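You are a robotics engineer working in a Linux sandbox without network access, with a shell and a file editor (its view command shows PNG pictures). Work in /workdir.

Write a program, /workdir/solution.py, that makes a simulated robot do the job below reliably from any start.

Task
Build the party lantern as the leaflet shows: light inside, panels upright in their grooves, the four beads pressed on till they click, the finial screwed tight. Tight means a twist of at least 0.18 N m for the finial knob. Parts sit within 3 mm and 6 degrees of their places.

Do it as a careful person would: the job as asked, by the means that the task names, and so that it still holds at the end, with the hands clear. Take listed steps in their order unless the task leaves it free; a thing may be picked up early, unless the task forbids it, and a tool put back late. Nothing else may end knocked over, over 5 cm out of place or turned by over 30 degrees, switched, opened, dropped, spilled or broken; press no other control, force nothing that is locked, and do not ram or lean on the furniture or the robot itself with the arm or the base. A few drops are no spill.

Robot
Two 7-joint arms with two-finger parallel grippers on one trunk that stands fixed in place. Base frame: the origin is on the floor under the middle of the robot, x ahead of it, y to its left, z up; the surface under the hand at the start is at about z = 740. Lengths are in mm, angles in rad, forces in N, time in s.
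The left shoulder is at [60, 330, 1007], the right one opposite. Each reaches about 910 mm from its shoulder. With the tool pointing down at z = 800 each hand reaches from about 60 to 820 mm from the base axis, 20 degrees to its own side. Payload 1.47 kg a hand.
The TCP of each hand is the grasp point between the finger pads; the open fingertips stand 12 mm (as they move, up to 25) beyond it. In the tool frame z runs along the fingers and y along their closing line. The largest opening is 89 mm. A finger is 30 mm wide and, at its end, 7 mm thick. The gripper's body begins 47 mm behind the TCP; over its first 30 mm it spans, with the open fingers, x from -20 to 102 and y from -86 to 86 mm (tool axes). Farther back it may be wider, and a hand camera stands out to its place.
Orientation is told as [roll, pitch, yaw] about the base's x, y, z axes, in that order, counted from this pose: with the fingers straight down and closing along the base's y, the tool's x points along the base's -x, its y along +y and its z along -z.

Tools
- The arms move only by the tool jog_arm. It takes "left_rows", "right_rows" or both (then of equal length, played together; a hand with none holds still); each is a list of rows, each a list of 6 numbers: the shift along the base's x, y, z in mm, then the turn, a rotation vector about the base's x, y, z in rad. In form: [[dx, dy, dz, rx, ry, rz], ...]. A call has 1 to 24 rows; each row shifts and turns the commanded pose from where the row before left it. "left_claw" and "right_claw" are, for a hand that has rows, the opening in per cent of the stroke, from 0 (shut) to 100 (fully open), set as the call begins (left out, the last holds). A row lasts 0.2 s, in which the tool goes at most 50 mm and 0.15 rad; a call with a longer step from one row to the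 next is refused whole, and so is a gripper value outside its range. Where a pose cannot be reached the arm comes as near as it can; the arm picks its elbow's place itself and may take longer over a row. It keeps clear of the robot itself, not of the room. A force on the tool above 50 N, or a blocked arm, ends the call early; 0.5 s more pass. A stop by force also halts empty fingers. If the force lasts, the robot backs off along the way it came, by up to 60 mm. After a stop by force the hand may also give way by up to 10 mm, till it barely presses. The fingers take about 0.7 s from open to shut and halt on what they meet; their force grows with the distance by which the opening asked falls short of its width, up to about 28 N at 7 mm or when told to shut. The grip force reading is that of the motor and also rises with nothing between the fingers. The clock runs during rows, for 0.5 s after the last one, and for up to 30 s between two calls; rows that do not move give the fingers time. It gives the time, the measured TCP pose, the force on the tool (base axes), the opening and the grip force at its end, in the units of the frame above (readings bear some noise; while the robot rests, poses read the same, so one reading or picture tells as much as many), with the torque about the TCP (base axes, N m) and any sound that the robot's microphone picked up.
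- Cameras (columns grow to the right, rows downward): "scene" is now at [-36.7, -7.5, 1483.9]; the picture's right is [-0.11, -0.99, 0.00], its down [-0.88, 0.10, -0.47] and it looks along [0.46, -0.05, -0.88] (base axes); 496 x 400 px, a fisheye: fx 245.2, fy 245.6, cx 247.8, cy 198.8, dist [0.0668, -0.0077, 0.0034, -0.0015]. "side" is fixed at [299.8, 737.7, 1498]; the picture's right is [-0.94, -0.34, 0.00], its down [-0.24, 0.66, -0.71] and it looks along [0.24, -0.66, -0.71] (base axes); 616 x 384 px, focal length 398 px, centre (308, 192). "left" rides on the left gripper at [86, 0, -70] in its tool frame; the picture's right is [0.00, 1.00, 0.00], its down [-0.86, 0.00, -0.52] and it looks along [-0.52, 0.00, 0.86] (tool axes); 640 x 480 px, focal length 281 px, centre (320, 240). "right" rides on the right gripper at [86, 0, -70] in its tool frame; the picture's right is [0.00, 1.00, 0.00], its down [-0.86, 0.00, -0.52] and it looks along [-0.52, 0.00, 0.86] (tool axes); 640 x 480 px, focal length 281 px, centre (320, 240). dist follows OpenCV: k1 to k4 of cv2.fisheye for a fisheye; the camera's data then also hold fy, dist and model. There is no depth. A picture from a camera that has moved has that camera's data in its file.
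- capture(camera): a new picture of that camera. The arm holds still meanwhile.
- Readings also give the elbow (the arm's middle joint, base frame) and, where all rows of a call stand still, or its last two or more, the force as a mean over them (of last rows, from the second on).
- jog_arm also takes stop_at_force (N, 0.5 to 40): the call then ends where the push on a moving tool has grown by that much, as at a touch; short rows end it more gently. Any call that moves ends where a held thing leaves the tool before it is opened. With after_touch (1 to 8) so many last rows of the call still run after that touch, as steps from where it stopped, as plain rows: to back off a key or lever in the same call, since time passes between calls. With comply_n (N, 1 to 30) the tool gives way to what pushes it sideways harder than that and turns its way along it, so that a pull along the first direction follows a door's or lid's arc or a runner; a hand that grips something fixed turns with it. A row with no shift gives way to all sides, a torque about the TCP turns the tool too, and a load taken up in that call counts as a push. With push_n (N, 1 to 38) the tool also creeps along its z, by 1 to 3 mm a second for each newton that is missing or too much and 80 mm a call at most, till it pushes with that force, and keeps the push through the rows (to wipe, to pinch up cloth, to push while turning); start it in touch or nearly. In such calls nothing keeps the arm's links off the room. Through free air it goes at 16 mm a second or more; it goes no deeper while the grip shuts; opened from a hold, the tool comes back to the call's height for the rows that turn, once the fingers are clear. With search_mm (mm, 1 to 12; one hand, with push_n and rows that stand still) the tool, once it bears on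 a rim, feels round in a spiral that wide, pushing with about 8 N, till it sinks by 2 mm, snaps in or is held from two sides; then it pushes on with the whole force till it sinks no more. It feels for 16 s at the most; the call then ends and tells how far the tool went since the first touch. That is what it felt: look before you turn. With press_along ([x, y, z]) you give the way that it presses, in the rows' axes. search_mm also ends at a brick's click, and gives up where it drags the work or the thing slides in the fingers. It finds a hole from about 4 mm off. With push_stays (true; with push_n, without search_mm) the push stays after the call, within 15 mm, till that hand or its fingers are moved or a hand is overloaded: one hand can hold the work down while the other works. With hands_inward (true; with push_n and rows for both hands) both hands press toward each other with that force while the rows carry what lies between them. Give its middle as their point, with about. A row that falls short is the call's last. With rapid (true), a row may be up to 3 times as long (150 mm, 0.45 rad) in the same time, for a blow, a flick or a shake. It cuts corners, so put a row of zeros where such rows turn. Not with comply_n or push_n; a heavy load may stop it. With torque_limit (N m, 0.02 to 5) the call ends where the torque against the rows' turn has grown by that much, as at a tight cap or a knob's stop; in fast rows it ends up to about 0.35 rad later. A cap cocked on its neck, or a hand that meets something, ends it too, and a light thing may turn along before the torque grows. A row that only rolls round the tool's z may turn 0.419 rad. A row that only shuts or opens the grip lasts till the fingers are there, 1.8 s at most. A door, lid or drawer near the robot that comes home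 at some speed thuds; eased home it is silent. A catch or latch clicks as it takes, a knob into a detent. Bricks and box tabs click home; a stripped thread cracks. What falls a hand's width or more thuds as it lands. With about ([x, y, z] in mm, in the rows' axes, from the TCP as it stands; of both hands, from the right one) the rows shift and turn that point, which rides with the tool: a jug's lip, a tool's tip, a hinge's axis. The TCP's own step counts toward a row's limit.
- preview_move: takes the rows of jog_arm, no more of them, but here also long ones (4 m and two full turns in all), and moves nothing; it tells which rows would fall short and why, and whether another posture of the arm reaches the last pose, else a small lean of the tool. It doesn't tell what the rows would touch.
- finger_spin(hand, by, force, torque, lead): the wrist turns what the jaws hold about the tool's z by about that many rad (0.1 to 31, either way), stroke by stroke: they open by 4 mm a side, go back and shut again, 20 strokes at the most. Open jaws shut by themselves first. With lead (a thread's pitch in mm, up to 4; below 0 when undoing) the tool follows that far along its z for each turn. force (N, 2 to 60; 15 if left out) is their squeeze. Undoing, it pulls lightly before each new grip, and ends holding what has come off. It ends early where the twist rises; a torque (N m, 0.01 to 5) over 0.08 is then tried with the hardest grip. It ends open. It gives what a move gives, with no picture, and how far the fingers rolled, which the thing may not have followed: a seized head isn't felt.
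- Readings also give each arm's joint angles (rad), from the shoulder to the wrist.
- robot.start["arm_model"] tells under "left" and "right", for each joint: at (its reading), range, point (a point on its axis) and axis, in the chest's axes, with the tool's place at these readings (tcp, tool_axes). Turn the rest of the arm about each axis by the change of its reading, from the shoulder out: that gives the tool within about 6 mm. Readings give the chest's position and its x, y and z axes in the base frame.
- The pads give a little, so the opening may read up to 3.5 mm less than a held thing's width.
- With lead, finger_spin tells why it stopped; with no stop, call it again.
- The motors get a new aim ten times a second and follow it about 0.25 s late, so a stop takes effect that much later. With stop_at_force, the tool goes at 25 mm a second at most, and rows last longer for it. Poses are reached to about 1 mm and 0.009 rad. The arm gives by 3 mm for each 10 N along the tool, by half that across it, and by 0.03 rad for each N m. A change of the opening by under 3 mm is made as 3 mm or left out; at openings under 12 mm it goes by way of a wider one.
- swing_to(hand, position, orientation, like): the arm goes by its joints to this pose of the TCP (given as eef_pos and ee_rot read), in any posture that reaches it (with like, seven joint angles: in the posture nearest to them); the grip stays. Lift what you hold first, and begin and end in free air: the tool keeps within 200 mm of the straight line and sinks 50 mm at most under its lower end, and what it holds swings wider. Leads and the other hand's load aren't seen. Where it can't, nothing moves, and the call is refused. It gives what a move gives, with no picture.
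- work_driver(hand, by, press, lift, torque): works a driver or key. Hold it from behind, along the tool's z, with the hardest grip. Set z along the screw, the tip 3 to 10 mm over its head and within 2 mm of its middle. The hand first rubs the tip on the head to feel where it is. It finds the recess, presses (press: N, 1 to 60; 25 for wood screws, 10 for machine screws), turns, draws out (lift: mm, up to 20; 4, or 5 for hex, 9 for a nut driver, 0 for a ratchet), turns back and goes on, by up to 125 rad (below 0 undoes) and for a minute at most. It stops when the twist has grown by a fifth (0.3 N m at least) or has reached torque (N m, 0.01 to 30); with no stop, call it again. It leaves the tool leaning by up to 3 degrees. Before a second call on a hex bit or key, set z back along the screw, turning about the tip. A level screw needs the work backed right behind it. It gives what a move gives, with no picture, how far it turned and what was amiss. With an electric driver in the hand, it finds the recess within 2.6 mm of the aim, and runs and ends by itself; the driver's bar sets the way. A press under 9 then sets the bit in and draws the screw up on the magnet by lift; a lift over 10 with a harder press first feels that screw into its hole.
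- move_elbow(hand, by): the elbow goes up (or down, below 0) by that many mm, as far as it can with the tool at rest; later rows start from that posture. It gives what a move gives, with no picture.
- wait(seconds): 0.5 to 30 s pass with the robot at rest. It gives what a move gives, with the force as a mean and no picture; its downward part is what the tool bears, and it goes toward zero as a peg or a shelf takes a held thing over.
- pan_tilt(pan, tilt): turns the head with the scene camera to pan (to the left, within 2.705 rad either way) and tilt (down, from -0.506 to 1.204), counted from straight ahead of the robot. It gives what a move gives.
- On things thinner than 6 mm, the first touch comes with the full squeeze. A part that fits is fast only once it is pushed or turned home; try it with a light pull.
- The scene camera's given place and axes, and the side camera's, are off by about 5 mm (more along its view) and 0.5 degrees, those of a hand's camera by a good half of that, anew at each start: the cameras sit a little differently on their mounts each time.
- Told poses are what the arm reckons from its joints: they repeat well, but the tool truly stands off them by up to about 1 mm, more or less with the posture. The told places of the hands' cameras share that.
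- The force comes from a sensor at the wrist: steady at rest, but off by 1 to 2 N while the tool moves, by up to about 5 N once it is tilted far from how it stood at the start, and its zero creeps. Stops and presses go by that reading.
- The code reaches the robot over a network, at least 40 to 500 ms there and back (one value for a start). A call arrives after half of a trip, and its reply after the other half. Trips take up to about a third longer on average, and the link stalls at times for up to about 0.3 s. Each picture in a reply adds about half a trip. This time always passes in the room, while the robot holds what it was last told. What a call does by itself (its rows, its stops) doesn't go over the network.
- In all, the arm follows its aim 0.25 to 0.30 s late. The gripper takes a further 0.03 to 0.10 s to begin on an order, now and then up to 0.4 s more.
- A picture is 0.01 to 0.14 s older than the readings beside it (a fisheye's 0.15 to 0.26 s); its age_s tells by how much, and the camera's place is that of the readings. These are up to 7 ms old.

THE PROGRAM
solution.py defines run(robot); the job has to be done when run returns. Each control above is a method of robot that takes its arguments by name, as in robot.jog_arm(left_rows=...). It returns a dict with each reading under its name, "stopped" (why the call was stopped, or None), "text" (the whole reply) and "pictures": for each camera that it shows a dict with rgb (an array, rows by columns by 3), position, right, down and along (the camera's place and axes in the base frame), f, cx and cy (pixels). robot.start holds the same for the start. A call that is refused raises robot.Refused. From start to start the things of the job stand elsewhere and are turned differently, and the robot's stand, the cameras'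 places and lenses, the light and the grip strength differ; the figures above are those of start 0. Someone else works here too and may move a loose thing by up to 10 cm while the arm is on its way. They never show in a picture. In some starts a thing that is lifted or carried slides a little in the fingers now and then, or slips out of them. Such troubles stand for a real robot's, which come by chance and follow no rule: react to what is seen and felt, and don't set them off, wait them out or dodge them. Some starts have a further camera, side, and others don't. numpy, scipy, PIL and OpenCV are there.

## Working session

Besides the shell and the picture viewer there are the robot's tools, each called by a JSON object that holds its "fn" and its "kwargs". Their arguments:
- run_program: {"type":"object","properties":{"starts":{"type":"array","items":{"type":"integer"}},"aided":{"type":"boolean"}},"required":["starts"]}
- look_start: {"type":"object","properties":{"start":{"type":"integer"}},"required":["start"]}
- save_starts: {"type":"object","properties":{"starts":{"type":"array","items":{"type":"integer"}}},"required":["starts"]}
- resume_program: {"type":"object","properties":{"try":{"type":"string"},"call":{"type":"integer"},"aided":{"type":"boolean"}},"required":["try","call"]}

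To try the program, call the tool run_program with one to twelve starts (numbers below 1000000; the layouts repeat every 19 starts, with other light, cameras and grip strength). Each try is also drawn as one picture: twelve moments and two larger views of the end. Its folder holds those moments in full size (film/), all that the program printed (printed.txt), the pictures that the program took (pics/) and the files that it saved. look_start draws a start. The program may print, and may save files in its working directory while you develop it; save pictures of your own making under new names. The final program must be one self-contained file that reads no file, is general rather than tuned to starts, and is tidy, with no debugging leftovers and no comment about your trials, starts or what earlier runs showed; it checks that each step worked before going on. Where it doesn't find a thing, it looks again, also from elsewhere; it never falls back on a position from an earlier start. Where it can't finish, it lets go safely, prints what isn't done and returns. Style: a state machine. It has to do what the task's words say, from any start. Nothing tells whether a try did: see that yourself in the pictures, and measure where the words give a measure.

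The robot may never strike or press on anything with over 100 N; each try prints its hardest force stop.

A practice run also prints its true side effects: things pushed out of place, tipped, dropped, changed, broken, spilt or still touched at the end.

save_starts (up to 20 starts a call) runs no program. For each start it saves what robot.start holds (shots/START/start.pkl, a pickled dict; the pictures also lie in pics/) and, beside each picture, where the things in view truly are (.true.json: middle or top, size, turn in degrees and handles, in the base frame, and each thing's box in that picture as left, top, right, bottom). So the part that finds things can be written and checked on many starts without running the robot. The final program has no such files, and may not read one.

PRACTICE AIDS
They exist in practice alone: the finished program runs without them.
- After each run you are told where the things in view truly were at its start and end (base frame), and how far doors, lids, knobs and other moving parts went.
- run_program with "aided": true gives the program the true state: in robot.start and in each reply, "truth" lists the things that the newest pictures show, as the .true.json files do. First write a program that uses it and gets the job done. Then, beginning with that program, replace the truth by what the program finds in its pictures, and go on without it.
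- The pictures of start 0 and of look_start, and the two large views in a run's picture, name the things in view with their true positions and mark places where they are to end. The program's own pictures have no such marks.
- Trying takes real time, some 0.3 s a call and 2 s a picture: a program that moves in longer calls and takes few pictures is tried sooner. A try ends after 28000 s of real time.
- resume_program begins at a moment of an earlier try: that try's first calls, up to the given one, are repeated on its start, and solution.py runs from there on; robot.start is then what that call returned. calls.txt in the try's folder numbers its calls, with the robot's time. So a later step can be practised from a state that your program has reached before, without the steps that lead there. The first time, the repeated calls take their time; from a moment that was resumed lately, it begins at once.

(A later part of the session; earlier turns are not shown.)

```bash
cd /workdir; python3 -c "
import json,glob,pickle
for s in range(19):
    d=pickle.load(open(f'shots/{s}/start.pkl','rb'))
    print('=== ',s, d['left_eef_pos'],d['right_eef_pos'],d['head pan, tilt'],list(d['pictures']), d['chest position'], d['left_ee_rot'], d['right_ee_rot'])
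    seen={}
    for f in glob.glob(f'shots/{s}/pics/*.true.json'):
        for t in json.load(open(f))['things']:
            seen[(t['name'],tuple(t['centre']))]=t
    for k in sorted(seen):
        t=seen[k]; print('  ',t['name'],t['centre'],t['size'],t['yaw'],t['tilt'],t['foot_top_z'], {a:b for a,b in t.items() if a not in ('name','centre','size','yaw','tilt','foot_top_z','box')} or '')
"; python3 -c "import cv2,scipy,numpy,PIL;print(cv2.__version__,scipy.__version__,numpy.__version__,PIL.__version__)"; python3 -c "import matplotlib"; python3 -c "import torch"; python3 -c "import sklearn"; which gcc g++ cc
```

```text
===  0 [359.3, 291.7, 1093.9] [389.2, -47.6, 1084.7] [-0.113, 1.086] ['scene', 'right', 'left', 'side'] [-0.1, -0.1, 1007.0] [0.0, 0.0, 0.0] [0.002, 0.0, -0.002]
   battery light [373.0, -258.0, 768.0] [38.0, 38.0, 47.0] 118.0 23 [737.0, 800.0] 
   blossom panel [402.0, 423.0, 799.0] [96.0, 4.0, 101.0] -88.0 2 [749.0, 850.0] 
   blossom panel [462.0, 425.0, 799.0] [96.0, 4.0, 101.0] -88.0 2 [749.0, 850.0] 
   blossom panel [522.0, 427.0, 799.0] [96.0, 4.0, 101.0] -88.0 2 [749.0, 850.0] 
   blossom panel [582.0, 428.0, 799.0] [96.0, 4.0, 101.0] -88.0 2 [749.0, 850.0] 
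   corner bead [322.0, 382.0, 749.0] [18.0, 18.0, 21.0] 68.0 90 [738.0, 760.0] 
   corner bead [351.0, 305.0, 759.0] [18.0, 18.0, 21.0] 140.0 0 [749.0, 770.0] 
   corner bead [439.0, 371.0, 759.0] [18.0, 18.0, 21.0] -100.0 0 [749.0, 770.0] 
   lantern base [542.0, 142.0, 822.0] [150.0, 150.0, 146.0] -88.0 0 [749.0, 895.0] 
   lantern post [408.0, 293.0, 804.0] [20.0, 20.0, 110.0] -88.0 0 [749.0, 859.0] 
   lantern post [468.0, 295.0, 804.0] [20.0, 20.0, 110.0] -88.0 0 [749.0, 859.0] 
   lantern post [528.0, 297.0, 804.0] [20.0, 20.0, 110.0] -88.0 0 [749.0, 859.0] 
   lantern post [588.0, 299.0, 804.0] [20.0, 20.0, 110.0] -88.0 0 [749.0, 859.0] 
   large roof [420.0, -36.0, 804.0] [132.0, 132.0, 110.0] 82.0 0 [749.0, 859.0] 
   small roof [666.0, -240.0, 761.0] [80.0, 80.0, 26.0] -86.0 12 [740.0, 782.0] 
   top frame [586.0, -42.0, 755.0] [144.0, 144.0, 12.0] -88.0 0 [749.0, 761.0] 
===  1 [395.1, 240.8, 1048.2] [363.6, -144.3, 1081.7] [-0.045, 0.956] ['scene', 'right', 'left', 'side'] [-0.1, -0.1, 1006.9] [0.0, 0.0, 0.0] [0.0, -0.002, -0.002]
   battery light [317.0, -345.0, 772.0] [38.0, 38.0, 47.0] -120.0 0 [749.0, 796.0] 
   blossom panel [296.0, 299.0, 799.0] [96.0, 4.0, 101.0] -89.0 2 [749.0, 850.0] 
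   blossom panel [356.0, 300.0, 799.0] [96.0, 4.0, 101.0] -89.0 2 [749.0, 850.0] 
   blossom panel [416.0, 302.0, 799.0] [96.0, 4.0, 101.0] -89.0 2 [749.0, 850.0] 
   blossom panel [476.0, 304.0, 799.0] [96.0, 4.0, 101.0] -89.0 2 [749.0, 850.0] 
   corner bead [222.0, 60.0, 749.0] [18.0, 18.0, 21.0] -90.0 90 [738.0, 760.0] 
   corner bead [230.0, 244.0, 759.0] [18.0, 18.0, 21.0] 90.0 0 [749.0, 770.0] 
   corner bead [311.0, 135.0, 759.0] [18.0, 18.0, 21.0] 160.0 0 [749.0, 770.0] 
   lantern base [435.0, 17.0, 822.0] [150.0, 150.0, 146.0] -89.0 0 [749.0, 895.0] 
   lantern post [301.0, 169.0, 804.0] [20.0, 20.0, 110.0] -89.0 0 [749.0, 859.0] 
   lantern post [361.0, 171.0, 804.0] [20.0, 20.0, 110.0] -89.0 0 [749.0, 859.0] 
   lantern post [421.0, 172.0, 804.0] [20.0, 20.0, 110.0] -89.0 0 [749.0, 859.0] 
   lantern post [481.0, 174.0, 804.0] [20.0, 20.0, 110.0] -89.0 0 [749.0, 859.0] 
   large roof [289.0, -192.0, 804.0] [132.0, 132.0, 110.0] -95.0 0 [749.0, 859.0] 
   small roof [458.0, -361.0, 762.0] [80.0, 80.0, 26.0] 176.0 0 [749.0, 775.0] 
   top frame [478.0, -167.0, 755.0] [144.0, 144.0, 12.0] -89.0 0 [749.0, 761.0] 
===  2 [406.2, 222.7, 1032.6] [474.4, -245.3, 1018.0] [-0.087, 1.056] ['scene', 'right', 'left', 'side'] [-0.1, 0.1, 1007.0] [0.0, 0.0, 0.002] [0.0, 0.0, 0.0]
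   battery light [359.0, -343.0, 769.0] [38.0, 38.0, 47.0] -137.0 27 [736.0, 802.0] 
   blossom panel [359.0, 335.0, 799.0] [96.0, 4.0, 101.0] -90.0 2 [749.0, 850.0] 
   blossom panel [419.0, 335.0, 799.0] [96.0, 4.0, 101.0] -90.0 2 [749.0, 850.0] 
   blossom panel [479.0, 335.0, 799.0] [96.0, 4.0, 101.0] -90.0 2 [749.0, 850.0] 
   blossom panel [539.0, 335.0, 799.0] [96.0, 4.0, 101.0] -90.0 2 [749.0, 850.0] 
   corner bead [277.0, 189.0, 750.0] [18.0, 18.0, 21.0] 100.0 0 [740.0, 761.0] 
   corner bead [279.0, 113.0, 750.0] [18.0, 18.0, 21.0] 32.0 0 [740.0, 761.0] 
   corner bead [344.0, 257.0, 759.0] [18.0, 18.0, 21.0] -161.0 0 [749.0, 770.0] 
   lantern base [450.0, 51.0, 822.0] [150.0, 150.0, 146.0] 179.0 0 [749.0, 895.0] 
   lantern post [360.0, 205.0, 804.0] [20.0, 20.0, 110.0] -90.0 0 [749.0, 859.0] 
   lantern post [420.0, 205.0, 804.0] [20.0, 20.0, 110.0] -90.0 0 [749.0, 859.0] 
   lantern post [480.0, 205.0, 804.0] [20.0, 20.0, 110.0] -90.0 0 [749.0, 859.0] 
   lantern post [540.0, 205.0, 804.0] [20.0, 20.0, 110.0] -90.0 0 [749.0, 859.0] 
   large roof [363.0, -145.0, 804.0] [132.0, 132.0, 110.0] -90.0 0 [749.0, 859.0] 
   small roof [625.0, -326.0, 760.0] [80.0, 80.0, 26.0] 50.0 7 [740.0, 780.0] 
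   top frame [528.0, -135.0, 755.0] [144.0, 144.0, 12.0] -90.0 0 [749.0, 761.0] 
===  3 [414.8, 205.6, 1037.0] [453.4, -92.2, 1014.5] [0.241, 1.059] ['scene', 'right', 'left', 'side'] [-0.1, 0.0, 1006.9] [0.0, -0.001, 0.0] [0.0, 0.0, 0.0]
   battery light [286.0, -380.0, 768.0] [38.0, 38.0, 47.0] -84.0 20 [739.0, 797.0] 
   blossom panel [304.0, 301.0, 799.0] [96.0, 4.0, 101.0] -90.0 2 [749.0, 850.0] 
   blossom panel [364.0, 301.0, 799.0] [96.0, 4.0, 101.0] -90.0 2 [749.0, 850.0] 
   blossom panel [424.0, 301.0, 799.0] [96.0, 4.0, 101.0] -90.0 2 [749.0, 850.0] 
   blossom panel [484.0, 301.0, 799.0] [96.0, 4.0, 101.0] -90.0 2 [749.0, 850.0] 
   corner bead [236.0, 81.0, 759.0] [18.0, 18.0, 21.0] 95.0 0 [749.0, 770.0] 
   corner bead [320.0, 84.0, 759.0] [18.0, 18.0, 21.0] -87.0 0 [749.0, 770.0] 
   corner bead [422.0, 216.0, 759.0] [18.0, 18.0, 21.0] 59.0 0 [749.0, 770.0] 
   lantern base [435.0, 16.0, 822.0] [150.0, 150.0, 146.0] -90.0 0 [749.0, 895.0] 
   lantern post [306.0, 171.0, 804.0] [20.0, 20.0, 110.0] -90.0 0 [749.0, 859.0] 
   lantern post [366.0, 171.0, 804.0] [20.0, 20.0, 110.0] -90.0 0 [749.0, 859.0] 
   lantern post [426.0, 171.0, 804.0] [20.0, 20.0, 110.0] -90.0 0 [749.0, 859.0] 
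   lantern post [486.0, 171.0, 804.0] [20.0, 20.0, 110.0] -90.0 0 [749.0, 859.0] 
   large roof [280.0, -172.0, 804.0] [132.0, 132.0, 110.0] 19.0 0 [749.0, 859.0] 
   small roof [451.0, -346.0, 762.0] [80.0, 80.0, 26.0] 6.0 0 [749.0, 775.0] 
   top frame [463.0, -191.0, 755.0] [144.0, 144.0, 12.0] 80.0 0 [749.0, 761.0] 
===  4 [358.6, 157.5, 1102.6] [452.3, -100.4, 1028.1] [-0.278, 0.901] ['scene', 'right', 'left', 'side'] [0.1, -0.1, 1006.6] [0.0, 0.0, 0.0] [0.0, -0.001, -0.002]
   battery light [459.0, -374.0, 772.0] [38.0, 38.0, 47.0] 82.0 0 [749.0, 796.0] 
   blossom panel [373.0, 286.0, 799.0] [96.0, 4.0, 101.0] -90.0 2 [749.0, 850.0] 
   blossom panel [433.0, 286.0, 799.0] [96.0, 4.0, 101.0] -90.0 2 [749.0, 850.0] 
   blossom panel [493.0, 286.0, 799.0] [96.0, 4.0, 101.0] -90.0 2 [749.0, 850.0] 
   blossom panel [553.0, 286.0, 799.0] [96.0, 4.0, 101.0] -90.0 2 [749.0, 850.0] 
   corner bead [314.0, 19.0, 759.0] [18.0, 18.0, 21.0] 106.0 0 [749.0, 770.0] 
   corner bead [315.0, 111.0, 759.0] [18.0, 18.0, 21.0] -26.0 0 [749.0, 770.0] 
   corner bead [318.0, 243.0, 759.0] [18.0, 18.0, 21.0] -139.0 0 [749.0, 770.0] 
   lantern base [487.0, 3.0, 822.0] [150.0, 150.0, 146.0] 28.0 0 [749.0, 895.0] 
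   lantern post [375.0, 156.0, 804.0] [20.0, 20.0, 110.0] -90.0 0 [749.0, 859.0] 
   lantern post [435.0, 156.0, 804.0] [20.0, 20.0, 110.0] -90.0 0 [749.0, 859.0] 
   lantern post [495.0, 156.0, 804.0] [20.0, 20.0, 110.0] -90.0 0 [749.0, 859.0] 
   lantern post [555.0, 156.0, 804.0] [20.0, 20.0, 110.0] -90.0 0 [749.0, 859.0] 
   large roof [353.0, -220.0, 804.0] [132.0, 132.0, 110.0] 85.0 0 [749.0, 859.0] 
   small roof [568.0, -347.0, 762.0] [80.0, 80.0, 26.0] 75.0 0 [749.0, 775.0] 
   top frame [544.0, -184.0, 755.0] [144.0, 144.0, 12.0] -90.0 0 [749.0, 761.0] 
===  5 [417.3, 200.4, 1072.7] [421.2, -191.9, 1077.7] [-0.34, 0.967] ['scene', 'right', 'left', 'side'] [-0.0, -0.2, 1007.1] [0.0, 0.0, 0.0] [0.0, 0.002, -0.002]
   battery light [224.0, -388.0, 768.0] [38.0, 38.0, 47.0] 93.0 21 [739.0, 797.0] 
   blossom panel [309.0, 235.0, 799.0] [96.0, 4.0, 101.0] -90.0 2 [749.0, 850.0] 
   blossom panel [369.0, 235.0, 799.0] [96.0, 4.0, 101.0] -90.0 2 [749.0, 850.0] 
   blossom panel [429.0, 235.0, 799.0] [96.0, 4.0, 101.0] -90.0 2 [749.0, 850.0] 
   blossom panel [489.0, 235.0, 799.0] [96.0, 4.0, 101.0] -90.0 2 [749.0, 850.0] 
   corner bead [227.0, 234.0, 750.0] [18.0, 18.0, 21.0] -151.0 0 [740.0, 761.0] 
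   corner bead [266.0, 171.0, 759.0] [18.0, 18.0, 21.0] -4.0 0 [749.0, 770.0] 
   corner bead [395.0, 145.0, 759.0] [18.0, 18.0, 21.0] 70.0 0 [749.0, 770.0] 
   lantern base [440.0, -50.0, 822.0] [150.0, 150.0, 146.0] -90.0 0 [749.0, 895.0] 
   lantern post [310.0, 105.0, 804.0] [20.0, 20.0, 110.0] -90.0 0 [749.0, 859.0] 
   lantern post [370.0, 105.0, 804.0] [20.0, 20.0, 110.0] -90.0 0 [749.0, 859.0] 
   lantern post [430.0, 105.0, 804.0] [20.0, 20.0, 110.0] -90.0 0 [749.0, 859.0] 
   lantern post [490.0, 105.0, 804.0] [20.0, 20.0, 110.0] -90.0 0 [749.0, 859.0] 
   large roof [313.0, -245.0, 804.0] [132.0, 132.0, 110.0] -90.0 0 [749.0, 859.0] 
   small roof [699.0, -380.0, 753.0] [80.0, 80.0, 26.0] 103.0 0 [740.0, 766.0] 
   top frame [478.0, -235.0, 755.0] [144.0, 144.0, 12.0] -90.0 0 [749.0, 761.0] 
===  6 [404.8, 224.7, 1042.5] [442.8, -134.6, 1061.4] [0.199, 0.956] ['scene', 'right', 'left', 'side'] [-0.2, 0.1, 1006.8] [0.0, -0.002, 0.002] [0.0, 0.0, 0.0]
   battery light [414.0, -312.0, 772.0] [38.0, 38.0, 47.0] -164.0 0 [749.0, 796.0] 
   blossom panel [417.0, 337.0, 799.0] [96.0, 4.0, 101.0] -90.0 2 [749.0, 850.0] 
   blossom panel [477.0, 337.0, 799.0] [96.0, 4.0, 101.0] -90.0 2 [749.0, 850.0] 
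   blossom panel [537.0, 337.0, 799.0] [96.0, 4.0, 101.0] -90.0 2 [749.0, 850.0] 
   blossom panel [597.0, 337.0, 799.0] [96.0, 4.0, 101.0] -90.0 2 [749.0, 850.0] 
   corner bead [333.0, 157.0, 749.0] [18.0, 18.0, 21.0] 90.0 90 [738.0, 760.0] 
   corner bead [437.0, 125.0, 759.0] [18.0, 18.0, 21.0] -179.0 0 [749.0, 770.0] 
   corner bead [490.0, 247.0, 759.0] [18.0, 18.0, 21.0] -1.0 0 [749.0, 770.0] 
   lantern base [542.0, 35.0, 822.0] [150.0, 150.0, 146.0] 178.0 0 [749.0, 895.0] 
   lantern post [418.0, 207.0, 804.0] [20.0, 20.0, 110.0] -90.0 0 [749.0, 859.0] 
   lantern post [478.0, 207.0, 804.0] [20.0, 20.0, 110.0] -90.0 0 [749.0, 859.0] 
   lantern post [538.0, 207.0, 804.0] [20.0, 20.0, 110.0] -90.0 0 [749.0, 859.0] 
   lantern post [598.0, 207.0, 804.0] [20.0, 20.0, 110.0] -90.0 0 [749.0, 859.0] 
   large roof [379.0, -130.0, 804.0] [132.0, 132.0, 110.0] -90.0 0 [749.0, 859.0] 
   small roof [625.0, -303.0, 762.0] [80.0, 80.0, 26.0] 40.0 0 [749.0, 775.0] 
   top frame [584.0, -133.0, 755.0] [144.0, 144.0, 12.0] -90.0 0 [749.0, 761.0] 
===  7 [432.9, 163.7, 1048.8] [456.8, -247.1, 998.6] [0.01, 0.902] ['scene', 'right', 'left', 'side'] [0.1, -0.1, 1006.9] [0.0, 0.0, 0.0] [0.0, 0.0, -0.002]
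   battery light [244.0, -383.0, 772.0] [38.0, 38.0, 47.0] 25.0 0 [749.0, 796.0] 
   blossom panel [309.0, 235.0, 799.0] [96.0, 4.0, 101.0] -90.0 2 [749.0, 850.0] 
   blossom panel [369.0, 235.0, 799.0] [96.0, 4.0, 101.0] -90.0 2 [749.0, 850.0] 
   blossom panel [429.0, 235.0, 799.0] [96.0, 4.0, 101.0] -90.0 2 [749.0, 850.0] 
   blossom panel [489.0, 235.0, 799.0] [96.0, 4.0, 101.0] -90.0 2 [749.0, 850.0] 
   corner bead [229.0, 162.0, 750.0] [18.0, 18.0, 21.0] 112.0 0 [740.0, 761.0] 
   corner bead [266.0, 100.0, 759.0] [18.0, 18.0, 21.0] 98.0 0 [749.0, 770.0] 
   corner bead [275.0, 161.0, 759.0] [18.0, 18.0, 21.0] -14.0 0 [749.0, 770.0] 
   lantern base [440.0, -50.0, 822.0] [150.0, 150.0, 146.0] -90.0 0 [749.0, 895.0] 
   lantern post [310.0, 105.0, 804.0] [20.0, 20.0, 110.0] -90.0 0 [749.0, 859.0] 
   lantern post [370.0, 105.0, 804.0] [20.0, 20.0, 110.0] -90.0 0 [749.0, 859.0] 
   lantern post [430.0, 105.0, 804.0] [20.0, 20.0, 110.0] -90.0 0 [749.0, 859.0] 
   lantern post [490.0, 105.0, 804.0] [20.0, 20.0, 110.0] -90.0 0 [749.0, 859.0] 
   large roof [310.0, -265.0, 804.0] [132.0, 132.0, 110.0] 171.0 0 [749.0, 859.0] 
   small roof [550.0, -372.0, 762.0] [80.0, 80.0, 26.0] -103.0 0 [749.0, 775.0] 
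   top frame [499.0, -222.0, 755.0] [144.0, 144.0, 12.0] 85.0 0 [749.0, 761.0] 
===  8 [443.0, 135.2, 996.1] [390.1, -249.1, 1047.4] [-0.126, 0.932] ['scene', 'right', 'left', 'side'] [0.2, -0.0, 1007.2] [0.0, 0.0, 0.0] [0.0, -0.002, 0.0]
   battery light [418.0, -406.0, 769.0] [38.0, 38.0, 47.0] 7.0 29 [738.0, 800.0] 
   blossom panel [296.0, 273.0, 799.0] [96.0, 4.0, 101.0] -91.0 2 [749.0, 850.0] 
   blossom panel [356.0, 273.0, 799.0] [96.0, 4.0, 101.0] -91.0 2 [749.0, 850.0] 
   blossom panel [416.0, 272.0, 799.0] [96.0, 4.0, 101.0] -91.0 2 [749.0, 850.0] 
   blossom panel [476.0, 271.0, 799.0] [96.0, 4.0, 101.0] -91.0 2 [749.0, 850.0] 
   corner bead [237.0, 159.0, 759.0] [18.0, 18.0, 21.0] 56.0 0 [749.0, 770.0] 
   corner bead [274.0, -100.0, 759.0] [18.0, 18.0, 21.0] 16.0 0 [749.0, 770.0] 
   corner bead [367.0, 104.0, 759.0] [18.0, 18.0, 21.0] 55.0 0 [749.0, 770.0] 
   lantern base [389.0, -23.0, 822.0] [150.0, 150.0, 146.0] 7.0 0 [749.0, 895.0] 
   lantern post [296.0, 143.0, 804.0] [20.0, 20.0, 110.0] -91.0 0 [749.0, 859.0] 
   lantern post [356.0, 143.0, 804.0] [20.0, 20.0, 110.0] -91.0 0 [749.0, 859.0] 
   lantern post [416.0, 142.0, 804.0] [20.0, 20.0, 110.0] -91.0 0 [749.0, 859.0] 
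   lantern post [476.0, 141.0, 804.0] [20.0, 20.0, 110.0] -91.0 0 [749.0, 859.0] 
   large roof [294.0, -207.0, 804.0] [132.0, 132.0, 110.0] -91.0 0 [749.0, 859.0] 
   small roof [624.0, -334.0, 753.0] [80.0, 80.0, 26.0] -62.0 0 [740.0, 766.0] 
   top frame [459.0, -199.0, 755.0] [144.0, 144.0, 12.0] -91.0 0 [749.0, 761.0] 
===  9 [402.7, 227.6, 1078.4] [381.4, -88.4, 1097.6] [-0.176, 0.873] ['scene', 'right', 'left', 'side'] [-0.1, -0.1, 1007.1] [0.0, 0.0, 0.0] [0.0, 0.0, 0.0]
   battery light [381.0, -299.0, 772.0] [38.0, 38.0, 47.0] -15.0 0 [749.0, 796.0] 
   blossom panel [360.0, 287.0, 799.0] [96.0, 4.0, 101.0] -90.0 2 [749.0, 850.0] 
   blossom panel [420.0, 287.0, 799.0] [96.0, 4.0, 101.0] -90.0 2 [749.0, 850.0] 
   blossom panel [480.0, 287.0, 799.0] [96.0, 4.0, 101.0] -90.0 2 [749.0, 850.0] 
   blossom panel [540.0, 287.0, 799.0] [96.0, 4.0, 101.0] -90.0 2 [749.0, 850.0] 
   corner bead [295.0, -80.0, 759.0] [18.0, 18.0, 21.0] 63.0 0 [749.0, 770.0] 
   corner bead [387.0, -100.0, 759.0] [18.0, 18.0, 21.0] 142.0 0 [749.0, 770.0] 
   corner bead [494.0, 203.0, 759.0] [18.0, 18.0, 21.0] 170.0 0 [749.0, 770.0] 
   lantern base [491.0, 2.0, 822.0] [150.0, 150.0, 146.0] -90.0 0 [749.0, 895.0] 
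   lantern post [361.0, 157.0, 804.0] [20.0, 20.0, 110.0] -90.0 0 [749.0, 859.0] 
   lantern post [421.0, 157.0, 804.0] [20.0, 20.0, 110.0] -90.0 0 [749.0, 859.0] 
   lantern post [481.0, 157.0, 804.0] [20.0, 20.0, 110.0] -90.0 0 [749.0, 859.0] 
   lantern post [541.0, 157.0, 804.0] [20.0, 20.0, 110.0] -90.0 0 [749.0, 859.0] 
   large roof [364.0, -193.0, 804.0] [132.0, 132.0, 110.0] -90.0 0 [749.0, 859.0] 
   small roof [598.0, -337.0, 762.0] [80.0, 80.0, 26.0] 84.0 0 [749.0, 775.0] 
   top frame [529.0, -183.0, 755.0] [144.0, 144.0, 12.0] -90.0 0 [749.0, 761.0] 
===  10 [343.5, 613.0, 1020.6] [416.9, -200.4, 1086.3] [-0.134, 0.848] ['scene', 'right', 'left', 'side'] [-0.1, 0.3, 1007.1] [0.0, 0.0, 0.0] [0.0, 0.0, 0.0]
   battery light [491.0, -346.0, 772.0] [38.0, 38.0, 47.0] -95.0 0 [749.0, 796.0] 
   blossom panel [509.0, 285.0, 799.0] [96.0, 4.0, 101.0] -90.0 2 [749.0, 850.0] 
   blossom panel [569.0, 285.0, 799.0] [96.0, 4.0, 101.0] -90.0 2 [749.0, 850.0] 
   blossom panel [629.0, 285.0, 799.0] [96.0, 4.0, 101.0] -90.0 2 [749.0, 850.0] 
   blossom panel [689.0, 285.0, 799.0] [96.0, 4.0, 101.0] -90.0 2 [749.0, 850.0] 
   corner bead [429.0, -42.0, 749.0] [18.0, 18.0, 21.0] 87.0 90 [736.0, 762.0] 
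   corner bead [460.0, 133.0, 759.0] [18.0, 18.0, 21.0] 81.0 0 [749.0, 770.0] 
   corner bead [461.0, 335.0, 759.0] [18.0, 18.0, 21.0] 25.0 0 [749.0, 770.0] 
   lantern base [640.0, 0.0, 822.0] [150.0, 150.0, 146.0] -90.0 0 [749.0, 895.0] 
   lantern post [510.0, 155.0, 804.0] [20.0, 20.0, 110.0] -90.0 0 [749.0, 859.0] 
   lantern post [570.0, 155.0, 804.0] [20.0, 20.0, 110.0] -90.0 0 [749.0, 859.0] 
   lantern post [630.0, 155.0, 804.0] [20.0, 20.0, 110.0] -90.0 0 [749.0, 859.0] 
   lantern post [690.0, 155.0, 804.0] [20.0, 20.0, 110.0] -90.0 0 [749.0, 859.0] 
   large roof [484.0, -187.0, 804.0] [132.0, 132.0, 110.0] 85.0 0 [749.0, 859.0] 
   small roof [738.0, -387.0, 761.0] [80.0, 80.0, 26.0] -121.0 9 [740.0, 782.0] 
   top frame [656.0, -229.0, 755.0] [144.0, 144.0, 12.0] -91.0 0 [749.0, 761.0] 
===  11 [401.1, 231.6, 1104.4] [428.3, -175.9, 1051.2] [-0.407, 0.956] ['scene', 'right', 'left', 'side'] [-0.2, 0.0, 1006.9] [0.0, 0.0, 0.0] [-0.002, 0.0, -0.002]
   battery light [371.0, -299.0, 772.0] [38.0, 38.0, 47.0] 2.0 0 [749.0, 796.0] 
   blossom panel [359.0, 285.0, 799.0] [96.0, 4.0, 101.0] -90.0 2 [749.0, 850.0] 
   blossom panel [419.0, 285.0, 799.0] [96.0, 4.0, 101.0] -90.0 2 [749.0, 850.0] 
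   blossom panel [479.0, 285.0, 799.0] [96.0, 4.0, 101.0] -90.0 2 [749.0, 850.0] 
   blossom panel [539.0, 285.0, 799.0] [96.0, 4.0, 101.0] -90.0 2 [749.0, 850.0] 
   corner bead [276.0, -16.0, 750.0] [18.0, 18.0, 21.0] 176.0 0 [740.0, 761.0] 
   corner bead [311.0, 296.0, 759.0] [18.0, 18.0, 21.0] -32.0 0 [749.0, 770.0] 
   corner bead [326.0, 113.0, 759.0] [18.0, 18.0, 21.0] -69.0 0 [749.0, 770.0] 
   lantern base [494.0, 17.0, 822.0] [150.0, 150.0, 146.0] -23.0 0 [749.0, 895.0] 
   lantern post [360.0, 155.0, 804.0] [20.0, 20.0, 110.0] -90.0 0 [749.0, 859.0] 
   lantern post [420.0, 155.0, 804.0] [20.0, 20.0, 110.0] -90.0 0 [749.0, 859.0] 
   lantern post [480.0, 155.0, 804.0] [20.0, 20.0, 110.0] -90.0 0 [749.0, 859.0] 
   lantern post [540.0, 155.0, 804.0] [20.0, 20.0, 110.0] -90.0 0 [749.0, 859.0] 
   large roof [372.0, -187.0, 804.0] [132.0, 132.0, 110.0] -90.0 0 [749.0, 859.0] 
   small roof [679.0, -394.0, 753.0] [80.0, 80.0, 26.0] 146.0 0 [740.0, 766.0] 
   top frame [525.0, -204.0, 755.0] [144.0, 144.0, 12.0] -90.0 0 [749.0, 761.0] 
===  12 [377.4, 267.9, 1083.9] [503.2, -91.9, 1021.0] [0.159, 0.824] ['scene', 'right', 'left', 'side'] [-0.2, 0.2, 1007.0] [0.0, -0.002, 0.002] [0.0, 0.002, -0.004]
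   battery light [325.0, -209.0, 768.0] [38.0, 38.0, 47.0] -166.0 21 [738.0, 798.0] 
   blossom panel [409.0, 385.0, 799.0] [96.0, 4.0, 101.0] -90.0 2 [749.0, 850.0] 
   blossom panel [469.0, 385.0, 799.0] [96.0, 4.0, 101.0] -90.0 2 [749.0, 850.0] 
   blossom panel [529.0, 385.0, 799.0] [96.0, 4.0, 101.0] -90.0 2 [749.0, 850.0] 
   blossom panel [589.0, 385.0, 799.0] [96.0, 4.0, 101.0] -90.0 2 [749.0, 850.0] 
   corner bead [364.0, 209.0, 759.0] [18.0, 18.0, 21.0] 23.0 0 [749.0, 770.0] 
   corner bead [451.0, 474.0, 759.0] [18.0, 18.0, 21.0] -144.0 0 [749.0, 770.0] 
   corner bead [549.0, 294.0, 759.0] [18.0, 18.0, 21.0] 17.0 0 [749.0, 770.0] 
   lantern base [516.0, 133.0, 822.0] [150.0, 150.0, 146.0] -77.0 0 [749.0, 895.0] 
   lantern post [410.0, 255.0, 804.0] [20.0, 20.0, 110.0] -90.0 0 [749.0, 859.0] 
   lantern post [470.0, 255.0, 804.0] [20.0, 20.0, 110.0] -90.0 0 [749.0, 859.0] 
   lantern post [530.0, 255.0, 804.0] [20.0, 20.0, 110.0] -90.0 0 [749.0, 859.0] 
   lantern post [590.0, 255.0, 804.0] [20.0, 20.0, 110.0] -90.0 0 [749.0, 859.0] 
   large roof [413.0, -95.0, 804.0] [132.0, 132.0, 110.0] -90.0 0 [749.0, 859.0] 
   small roof [590.0, -293.0, 760.0] [80.0, 80.0, 26.0] 17.0 8 [740.0, 780.0] 
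   top frame [606.0, -63.0, 755.0] [144.0, 144.0, 12.0] -170.0 0 [749.0, 761.0] 
===  13 [405.6, 222.2, 1029.7] [439.4, -144.0, 1045.7] [0.058, 0.833] ['scene', 'right', 'left', 'side'] [0.1, 0.0, 1007.0] [0.0, 0.002, 0.0] [0.0, 0.0, 0.002]
   battery light [414.0, -345.0, 772.0] [38.0, 38.0, 47.0] -93.0 0 [749.0, 796.0] 
   blossom panel [411.0, 295.0, 799.0] [96.0, 4.0, 101.0] -89.0 2 [749.0, 850.0] 
   blossom panel [471.0, 296.0, 799.0] [96.0, 4.0, 101.0] -89.0 2 [749.0, 850.0] 
   blossom panel [531.0, 298.0, 799.0] [96.0, 4.0, 101.0] -89.0 2 [749.0, 850.0] 
   blossom panel [591.0, 299.0, 799.0] [96.0, 4.0, 101.0] -89.0 2 [749.0, 850.0] 
   corner bead [330.0, -9.0, 750.0] [18.0, 18.0, 21.0] 174.0 0 [740.0, 761.0] 
   corner bead [361.0, 211.0, 759.0] [18.0, 18.0, 21.0] -84.0 0 [749.0, 770.0] 
   corner bead [379.0, 141.0, 759.0] [18.0, 18.0, 21.0] -145.0 0 [749.0, 770.0] 
   lantern base [513.0, 22.0, 822.0] [150.0, 150.0, 146.0] 82.0 0 [749.0, 895.0] 
   lantern post [414.0, 165.0, 804.0] [20.0, 20.0, 110.0] -89.0 0 [749.0, 859.0] 
   lantern post [474.0, 167.0, 804.0] [20.0, 20.0, 110.0] -89.0 0 [749.0, 859.0] 
   lantern post [534.0, 168.0, 804.0] [20.0, 20.0, 110.0] -89.0 0 [749.0, 859.0] 
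   lantern post [594.0, 169.0, 804.0] [20.0, 20.0, 110.0] -89.0 0 [749.0, 859.0] 
   large roof [424.0, -184.0, 804.0] [132.0, 132.0, 110.0] -89.0 0 [749.0, 859.0] 
   small roof [663.0, -375.0, 761.0] [80.0, 80.0, 26.0] 104.0 9 [740.0, 781.0] 
   top frame [589.0, -171.0, 755.0] [144.0, 144.0, 12.0] -89.0 0 [749.0, 761.0] 
===  14 [410.9, 213.4, 1081.2] [380.1, -93.2, 1061.8] [0.105, 1.082] ['scene', 'right', 'left', 'side'] [-0.1, -0.0, 1007.0] [0.001, 0.002, 0.0] [-0.002, 0.0, -0.002]
   battery light [328.0, -293.0, 772.0] [38.0, 38.0, 47.0] 84.0 0 [749.0, 796.0] 
   blossom panel [293.0, 310.0, 799.0] [96.0, 4.0, 101.0] -90.0 2 [749.0, 850.0] 
   blossom panel [353.0, 310.0, 799.0] [96.0, 4.0, 101.0] -90.0 2 [749.0, 850.0] 
   blossom panel [413.0, 311.0, 799.0] [96.0, 4.0, 101.0] -90.0 2 [749.0, 850.0] 
   blossom panel [473.0, 311.0, 799.0] [96.0, 4.0, 101.0] -90.0 2 [749.0, 850.0] 
   corner bead [285.0, 229.0, 759.0] [18.0, 18.0, 21.0] 145.0 0 [749.0, 770.0] 
   corner bead [286.0, 23.0, 759.0] [18.0, 18.0, 21.0] -176.0 0 [749.0, 770.0] 
   corner bead [391.0, 143.0, 759.0] [18.0, 18.0, 21.0] 165.0 0 [749.0, 770.0] 
   lantern base [427.0, 26.0, 822.0] [150.0, 150.0, 146.0] -90.0 0 [749.0, 895.0] 
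   lantern post [295.0, 180.0, 804.0] [20.0, 20.0, 110.0] -90.0 0 [749.0, 859.0] 
   lantern post [355.0, 180.0, 804.0] [20.0, 20.0, 110.0] -90.0 0 [749.0, 859.0] 
   lantern post [415.0, 181.0, 804.0] [20.0, 20.0, 110.0] -90.0 0 [749.0, 859.0] 
   lantern post [475.0, 181.0, 804.0] [20.0, 20.0, 110.0] -90.0 0 [749.0, 859.0] 
   large roof [301.0, -170.0, 804.0] [132.0, 132.0, 110.0] -90.0 0 [749.0, 859.0] 
   small roof [539.0, -340.0, 762.0] [80.0, 80.0, 26.0] -81.0 0 [749.0, 775.0] 
   top frame [466.0, -159.0, 755.0] [144.0, 144.0, 12.0] -90.0 0 [749.0, 761.0] 
===  15 [446.0, 124.2, 1011.2] [426.1, -180.4, 1042.3] [0.012, 0.775] ['scene', 'right', 'left', 'side'] [0.2, -0.1, 1006.9] [0.0, 0.0, 0.0] [0.0, 0.0, 0.0]
   battery light [571.0, -362.0, 772.0] [38.0, 38.0, 47.0] -70.0 0 [749.0, 796.0] 
   blossom panel [464.0, 250.0, 799.0] [96.0, 4.0, 101.0] -90.0 2 [749.0, 850.0] 
   blossom panel [524.0, 249.0, 799.0] [96.0, 4.0, 101.0] -90.0 2 [749.0, 850.0] 
   blossom panel [584.0, 249.0, 799.0] [96.0, 4.0, 101.0] -90.0 2 [749.0, 850.0] 
   blossom panel [644.0, 248.0, 799.0] [96.0, 4.0, 101.0] -90.0 2 [749.0, 850.0] 
   corner bead [379.0, 150.0, 750.0] [18.0, 18.0, 21.0] -34.0 0 [740.0, 761.0] 
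   corner bead [475.0, -77.0, 759.0] [18.0, 18.0, 21.0] -179.0 0 [749.0, 770.0] 
   corner bead [486.0, 322.0, 759.0] [18.0, 18.0, 21.0] 2.0 0 [749.0, 770.0] 
   lantern base [583.0, 10.0, 822.0] [150.0, 150.0, 146.0] 87.0 0 [749.0, 895.0] 
   lantern post [465.0, 120.0, 804.0] [20.0, 20.0, 110.0] -90.0 0 [749.0, 859.0] 
   lantern post [525.0, 119.0, 804.0] [20.0, 20.0, 110.0] -90.0 0 [749.0, 859.0] 
   lantern post [585.0, 119.0, 804.0] [20.0, 20.0, 110.0] -90.0 0 [749.0, 859.0] 
   lantern post [645.0, 118.0, 804.0] [20.0, 20.0, 110.0] -90.0 0 [749.0, 859.0] 
   large roof [465.0, -230.0, 804.0] [132.0, 132.0, 110.0] -90.0 0 [749.0, 859.0] 
   small roof [678.0, -369.0, 762.0] [80.0, 80.0, 26.0] 21.0 0 [749.0, 775.0] 
   top frame [652.0, -208.0, 755.0] [144.0, 144.0, 12.0] 172.0 0 [749.0, 761.0] 
===  16 [473.7, 246.6, 1018.3] [370.3, -126.4, 1100.1] [0.243, 0.78] ['scene', 'right', 'left', 'side'] [-0.1, 0.0, 1007.1] [0.0, 0.0, 0.0] [0.0, 0.0, 0.0]
   battery light [397.0, -210.0, 772.0] [38.0, 38.0, 47.0] 148.0 0 [749.0, 796.0] 
   blossom panel [458.0, 372.0, 799.0] [96.0, 4.0, 101.0] -92.0 2 [749.0, 850.0] 
   blossom panel [518.0, 370.0, 799.0] [96.0, 4.0, 101.0] -92.0 2 [749.0, 850.0] 
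   blossom panel [578.0, 368.0, 799.0] [96.0, 4.0, 101.0] -92.0 2 [749.0, 850.0] 
   blossom panel [638.0, 366.0, 799.0] [96.0, 4.0, 101.0] -92.0 2 [749.0, 850.0] 
   corner bead [398.0, 82.0, 759.0] [18.0, 18.0, 21.0] 63.0 0 [749.0, 770.0] 
   corner bead [439.0, -13.0, 759.0] [18.0, 18.0, 21.0] 122.0 0 [749.0, 770.0] 
   corner bead [495.0, 189.0, 759.0] [18.0, 18.0, 21.0] -43.0 0 [749.0, 770.0] 
   lantern base [580.0, 83.0, 822.0] [150.0, 150.0, 146.0] -92.0 0 [749.0, 895.0] 
   lantern post [455.0, 242.0, 804.0] [20.0, 20.0, 110.0] -92.0 0 [749.0, 859.0] 
   lantern post [515.0, 240.0, 804.0] [20.0, 20.0, 110.0] -92.0 0 [749.0, 859.0] 
   lantern post [575.0, 238.0, 804.0] [20.0, 20.0, 110.0] -92.0 0 [749.0, 859.0] 
   lantern post [635.0, 236.0, 804.0] [20.0, 20.0, 110.0] -92.0 0 [749.0, 859.0] 
   large roof [447.0, -108.0, 804.0] [132.0, 132.0, 110.0] -92.0 0 [749.0, 859.0] 
   small roof [643.0, -309.0, 761.0] [80.0, 80.0, 26.0] 152.0 8 [740.0, 781.0] 
   top frame [612.0, -103.0, 755.0] [144.0, 144.0, 12.0] -92.0 0 [749.0, 761.0] 
===  17 [446.7, 292.3, 1033.2] [554.5, -63.5, 1039.7] [0.368, 1.107] ['scene', 'right', 'left', 'side'] [0.1, 0.1, 1007.1] [0.0, 0.0, -0.002] [0.0, 0.0, 0.0]
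   battery light [412.0, -297.0, 772.0] [38.0, 38.0, 47.0] -70.0 0 [749.0, 796.0] 
   blossom panel [352.0, 341.0, 799.0] [96.0, 4.0, 101.0] -88.0 2 [749.0, 850.0] 
   blossom panel [412.0, 343.0, 799.0] [96.0, 4.0, 101.0] -88.0 2 [749.0, 850.0] 
   blossom panel [472.0, 345.0, 799.0] [96.0, 4.0, 101.0] -88.0 2 [749.0, 850.0] 
   blossom panel [532.0, 347.0, 799.0] [96.0, 4.0, 101.0] -88.0 2 [749.0, 850.0] 
   corner bead [294.0, 60.0, 759.0] [18.0, 18.0, 21.0] -93.0 0 [749.0, 770.0] 
   corner bead [317.0, 275.0, 759.0] [18.0, 18.0, 21.0] -137.0 0 [749.0, 770.0] 
   corner bead [404.0, 266.0, 759.0] [18.0, 18.0, 21.0] 104.0 0 [749.0, 770.0] 
   lantern base [453.0, 88.0, 822.0] [150.0, 150.0, 146.0] 178.0 0 [749.0, 895.0] 
   lantern post [358.0, 211.0, 804.0] [20.0, 20.0, 110.0] -88.0 0 [749.0, 859.0] 
   lantern post [418.0, 213.0, 804.0] [20.0, 20.0, 110.0] -88.0 0 [749.0, 859.0] 
   lantern post [478.0, 215.0, 804.0] [20.0, 20.0, 110.0] -88.0 0 [749.0, 859.0] 
   lantern post [538.0, 217.0, 804.0] [20.0, 20.0, 110.0] -88.0 0 [749.0, 859.0] 
   large roof [343.0, -162.0, 804.0] [132.0, 132.0, 110.0] -176.0 0 [749.0, 859.0] 
   small roof [578.0, -288.0, 762.0] [80.0, 80.0, 26.0] -100.0 0 [749.0, 775.0] 
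   top frame [537.0, -123.0, 755.0] [144.0, 144.0, 12.0] -88.0 0 [749.0, 761.0] 
===  18 [449.7, 109.9, 1043.6] [401.1, -231.8, 1049.8] [-0.199, 0.965] ['scene', 'right', 'left', 'side'] [-0.1, -0.2, 1007.1] [0.0, 0.002, 0.002] [0.0, -0.002, -0.002]
   battery light [322.0, -323.0, 772.0] [38.0, 38.0, 47.0] -13.0 0 [749.0, 796.0] 
   blossom panel [309.0, 285.0, 799.0] [96.0, 4.0, 101.0] -90.0 2 [749.0, 850.0] 
   blossom panel [369.0, 285.0, 799.0] [96.0, 4.0, 101.0] -90.0 2 [749.0, 850.0] 
   blossom panel [429.0, 285.0, 799.0] [96.0, 4.0, 101.0] -90.0 2 [749.0, 850.0] 
   blossom panel [489.0, 285.0, 799.0] [96.0, 4.0, 101.0] -90.0 2 [749.0, 850.0] 
   corner bead [227.0, 184.0, 750.0] [18.0, 18.0, 21.0] 123.0 0 [740.0, 761.0] 
   corner bead [286.0, 263.0, 759.0] [18.0, 18.0, 21.0] 4.0 0 [749.0, 770.0] 
   corner bead [307.0, 364.0, 759.0] [18.0, 18.0, 21.0] -122.0 0 [749.0, 770.0] 
   lantern base [436.0, 32.0, 822.0] [150.0, 150.0, 146.0] -21.0 0 [749.0, 895.0] 
   lantern post [310.0, 155.0, 804.0] [20.0, 20.0, 110.0] -90.0 0 [749.0, 859.0] 
   lantern post [370.0, 155.0, 804.0] [20.0, 20.0, 110.0] -90.0 0 [749.0, 859.0] 
   lantern post [430.0, 155.0, 804.0] [20.0, 20.0, 110.0] -90.0 0 [749.0, 859.0] 
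   lantern post [490.0, 155.0, 804.0] [20.0, 20.0, 110.0] -90.0 0 [749.0, 859.0] 
   large roof [283.0, -174.0, 804.0] [132.0, 132.0, 110.0] -90.0 0 [749.0, 859.0] 
   small roof [519.0, -369.0, 762.0] [80.0, 80.0, 26.0] 168.0 0 [749.0, 775.0] 
   top frame [518.0, -163.0, 755.0] [144.0, 144.0, 12.0] 1.0 0 [749.0, 761.0] 
4.12.0 1.16.1 2.3.5 12.3.0Traceback (most recent call last):
  File "<string>", line 1, in <module>
    import matplotlib
ModuleNotFoundError: No module named 'matplotlib'
Traceback (most recent call last):
  File "<string>", line 1, in <module>
    import torch
ModuleNotFoundError: No module named 'torch'
Traceback (most recent call last):
  File "<string>", line 1, in <module>
    import sklearn
ModuleNotFoundError: No module named 'sklearn'
which: no gcc in (/usr/local/sbin:/usr/local/bin:/usr/sbin:/usr/bin:/sbin:/bin)
which: no g++ in (/usr/local/sbin:/usr/local/bin:/usr/sbin:/usr/bin:/sbin:/bin)
which: no cc in (/usr/local/sbin:/usr/local/bin:/usr/sbin:/usr/bin:/sbin:/bin)
```

```bash
cd /workdir; mkdir -p v; cat > mont.py <<'EOF'
import sys, numpy as np, cv2
from PIL import Image
def mont(files, out, cols=2, scale=1.0, crop=None, rot=False):
    ims=[]
    for f in files:
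        im=np.array(Image.open(f).convert('RGB')) if isinstance(f,str) else f
        if crop: im=im[crop[1]:crop[3],crop[0]:crop[2]]
        if rot: im=im[::-1,::-1]
        im=cv2.resize(np.ascontiguousarray(im),None,fx=scale,fy=scale,interpolation=cv2.INTER_CUBIC if scale>=1 else cv2.INTER_AREA)
        if isinstance(f,str): cv2.putText(im,f[-28:],(3,14),0,0.45,(255,255,0),1)
        ims.append(im)
    h=max(i.shape[0] for i in ims); w=max(i.shape[1] for i in ims)
    rows=(len(ims)+cols-1)//cols
    M=np.zeros((rows*h,cols*w,3),np.uint8)
    for k,i in enumerate(ims):
        M[(k//cols)*h:(k//cols)*h+i.shape[0],(k%cols)*w:(k%cols)*w+i.shape[1]]=i
    Image.fromarray(M).save(out)
if __name__=='__main__':
    import argparse
    a=argparse.ArgumentParser(); a.add_argument('out'); a.add_argument('files',nargs='+'); a.add_argument('-c',type=int,default=2); a.add_argument('-s',type=float,default=1); a.add_argument('--crop',type=int,nargs=4); a.add_argument('-r',action='store_true')
    a=a.parse_args(); mont(a.files,a.out,a.c,a.s,a.crop,a.r)
EOF
python3 mont.py v/a.png shots/0/pics/000_right.png shots/2/pics/000_right.png shots/8/pics/000_left.png shots/12/pics/000_right.png -r -s 1.4
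```

```text
(no output)
```

View /workdir/v/a.png

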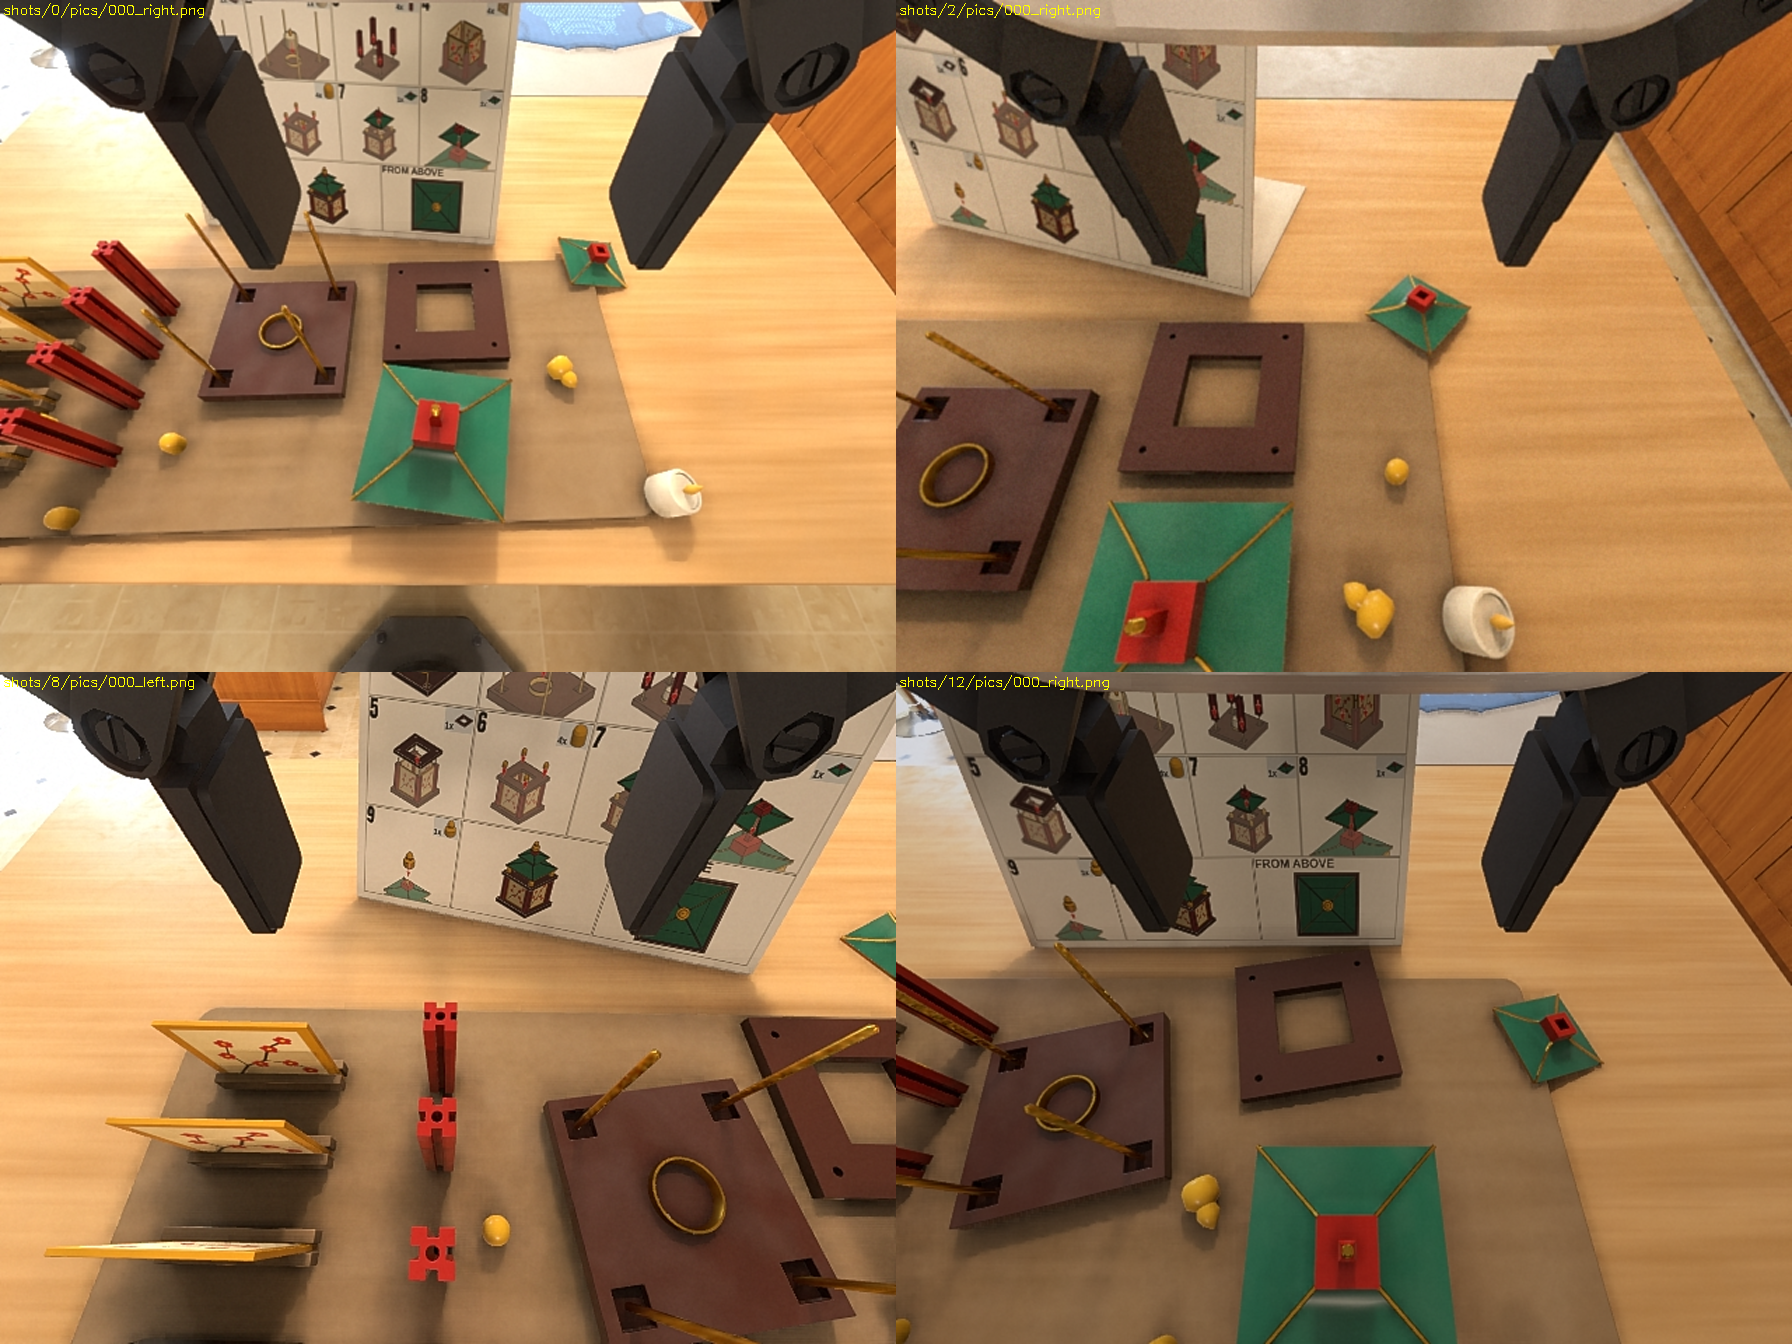

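```bash
cd /workdir; python3 mont.py v/a.png $(for i in 0 1 2 3 4 5 6 7 8; do echo shots/$i/pics/000_right.png; done) -r -c 3; python3 mont.py v/b.png $(for i in 9 10 11 12 13 14 15 16 17; do echo shots/$i/pics/000_right.png; done) -r -c 3
```

```text
(no output)
```

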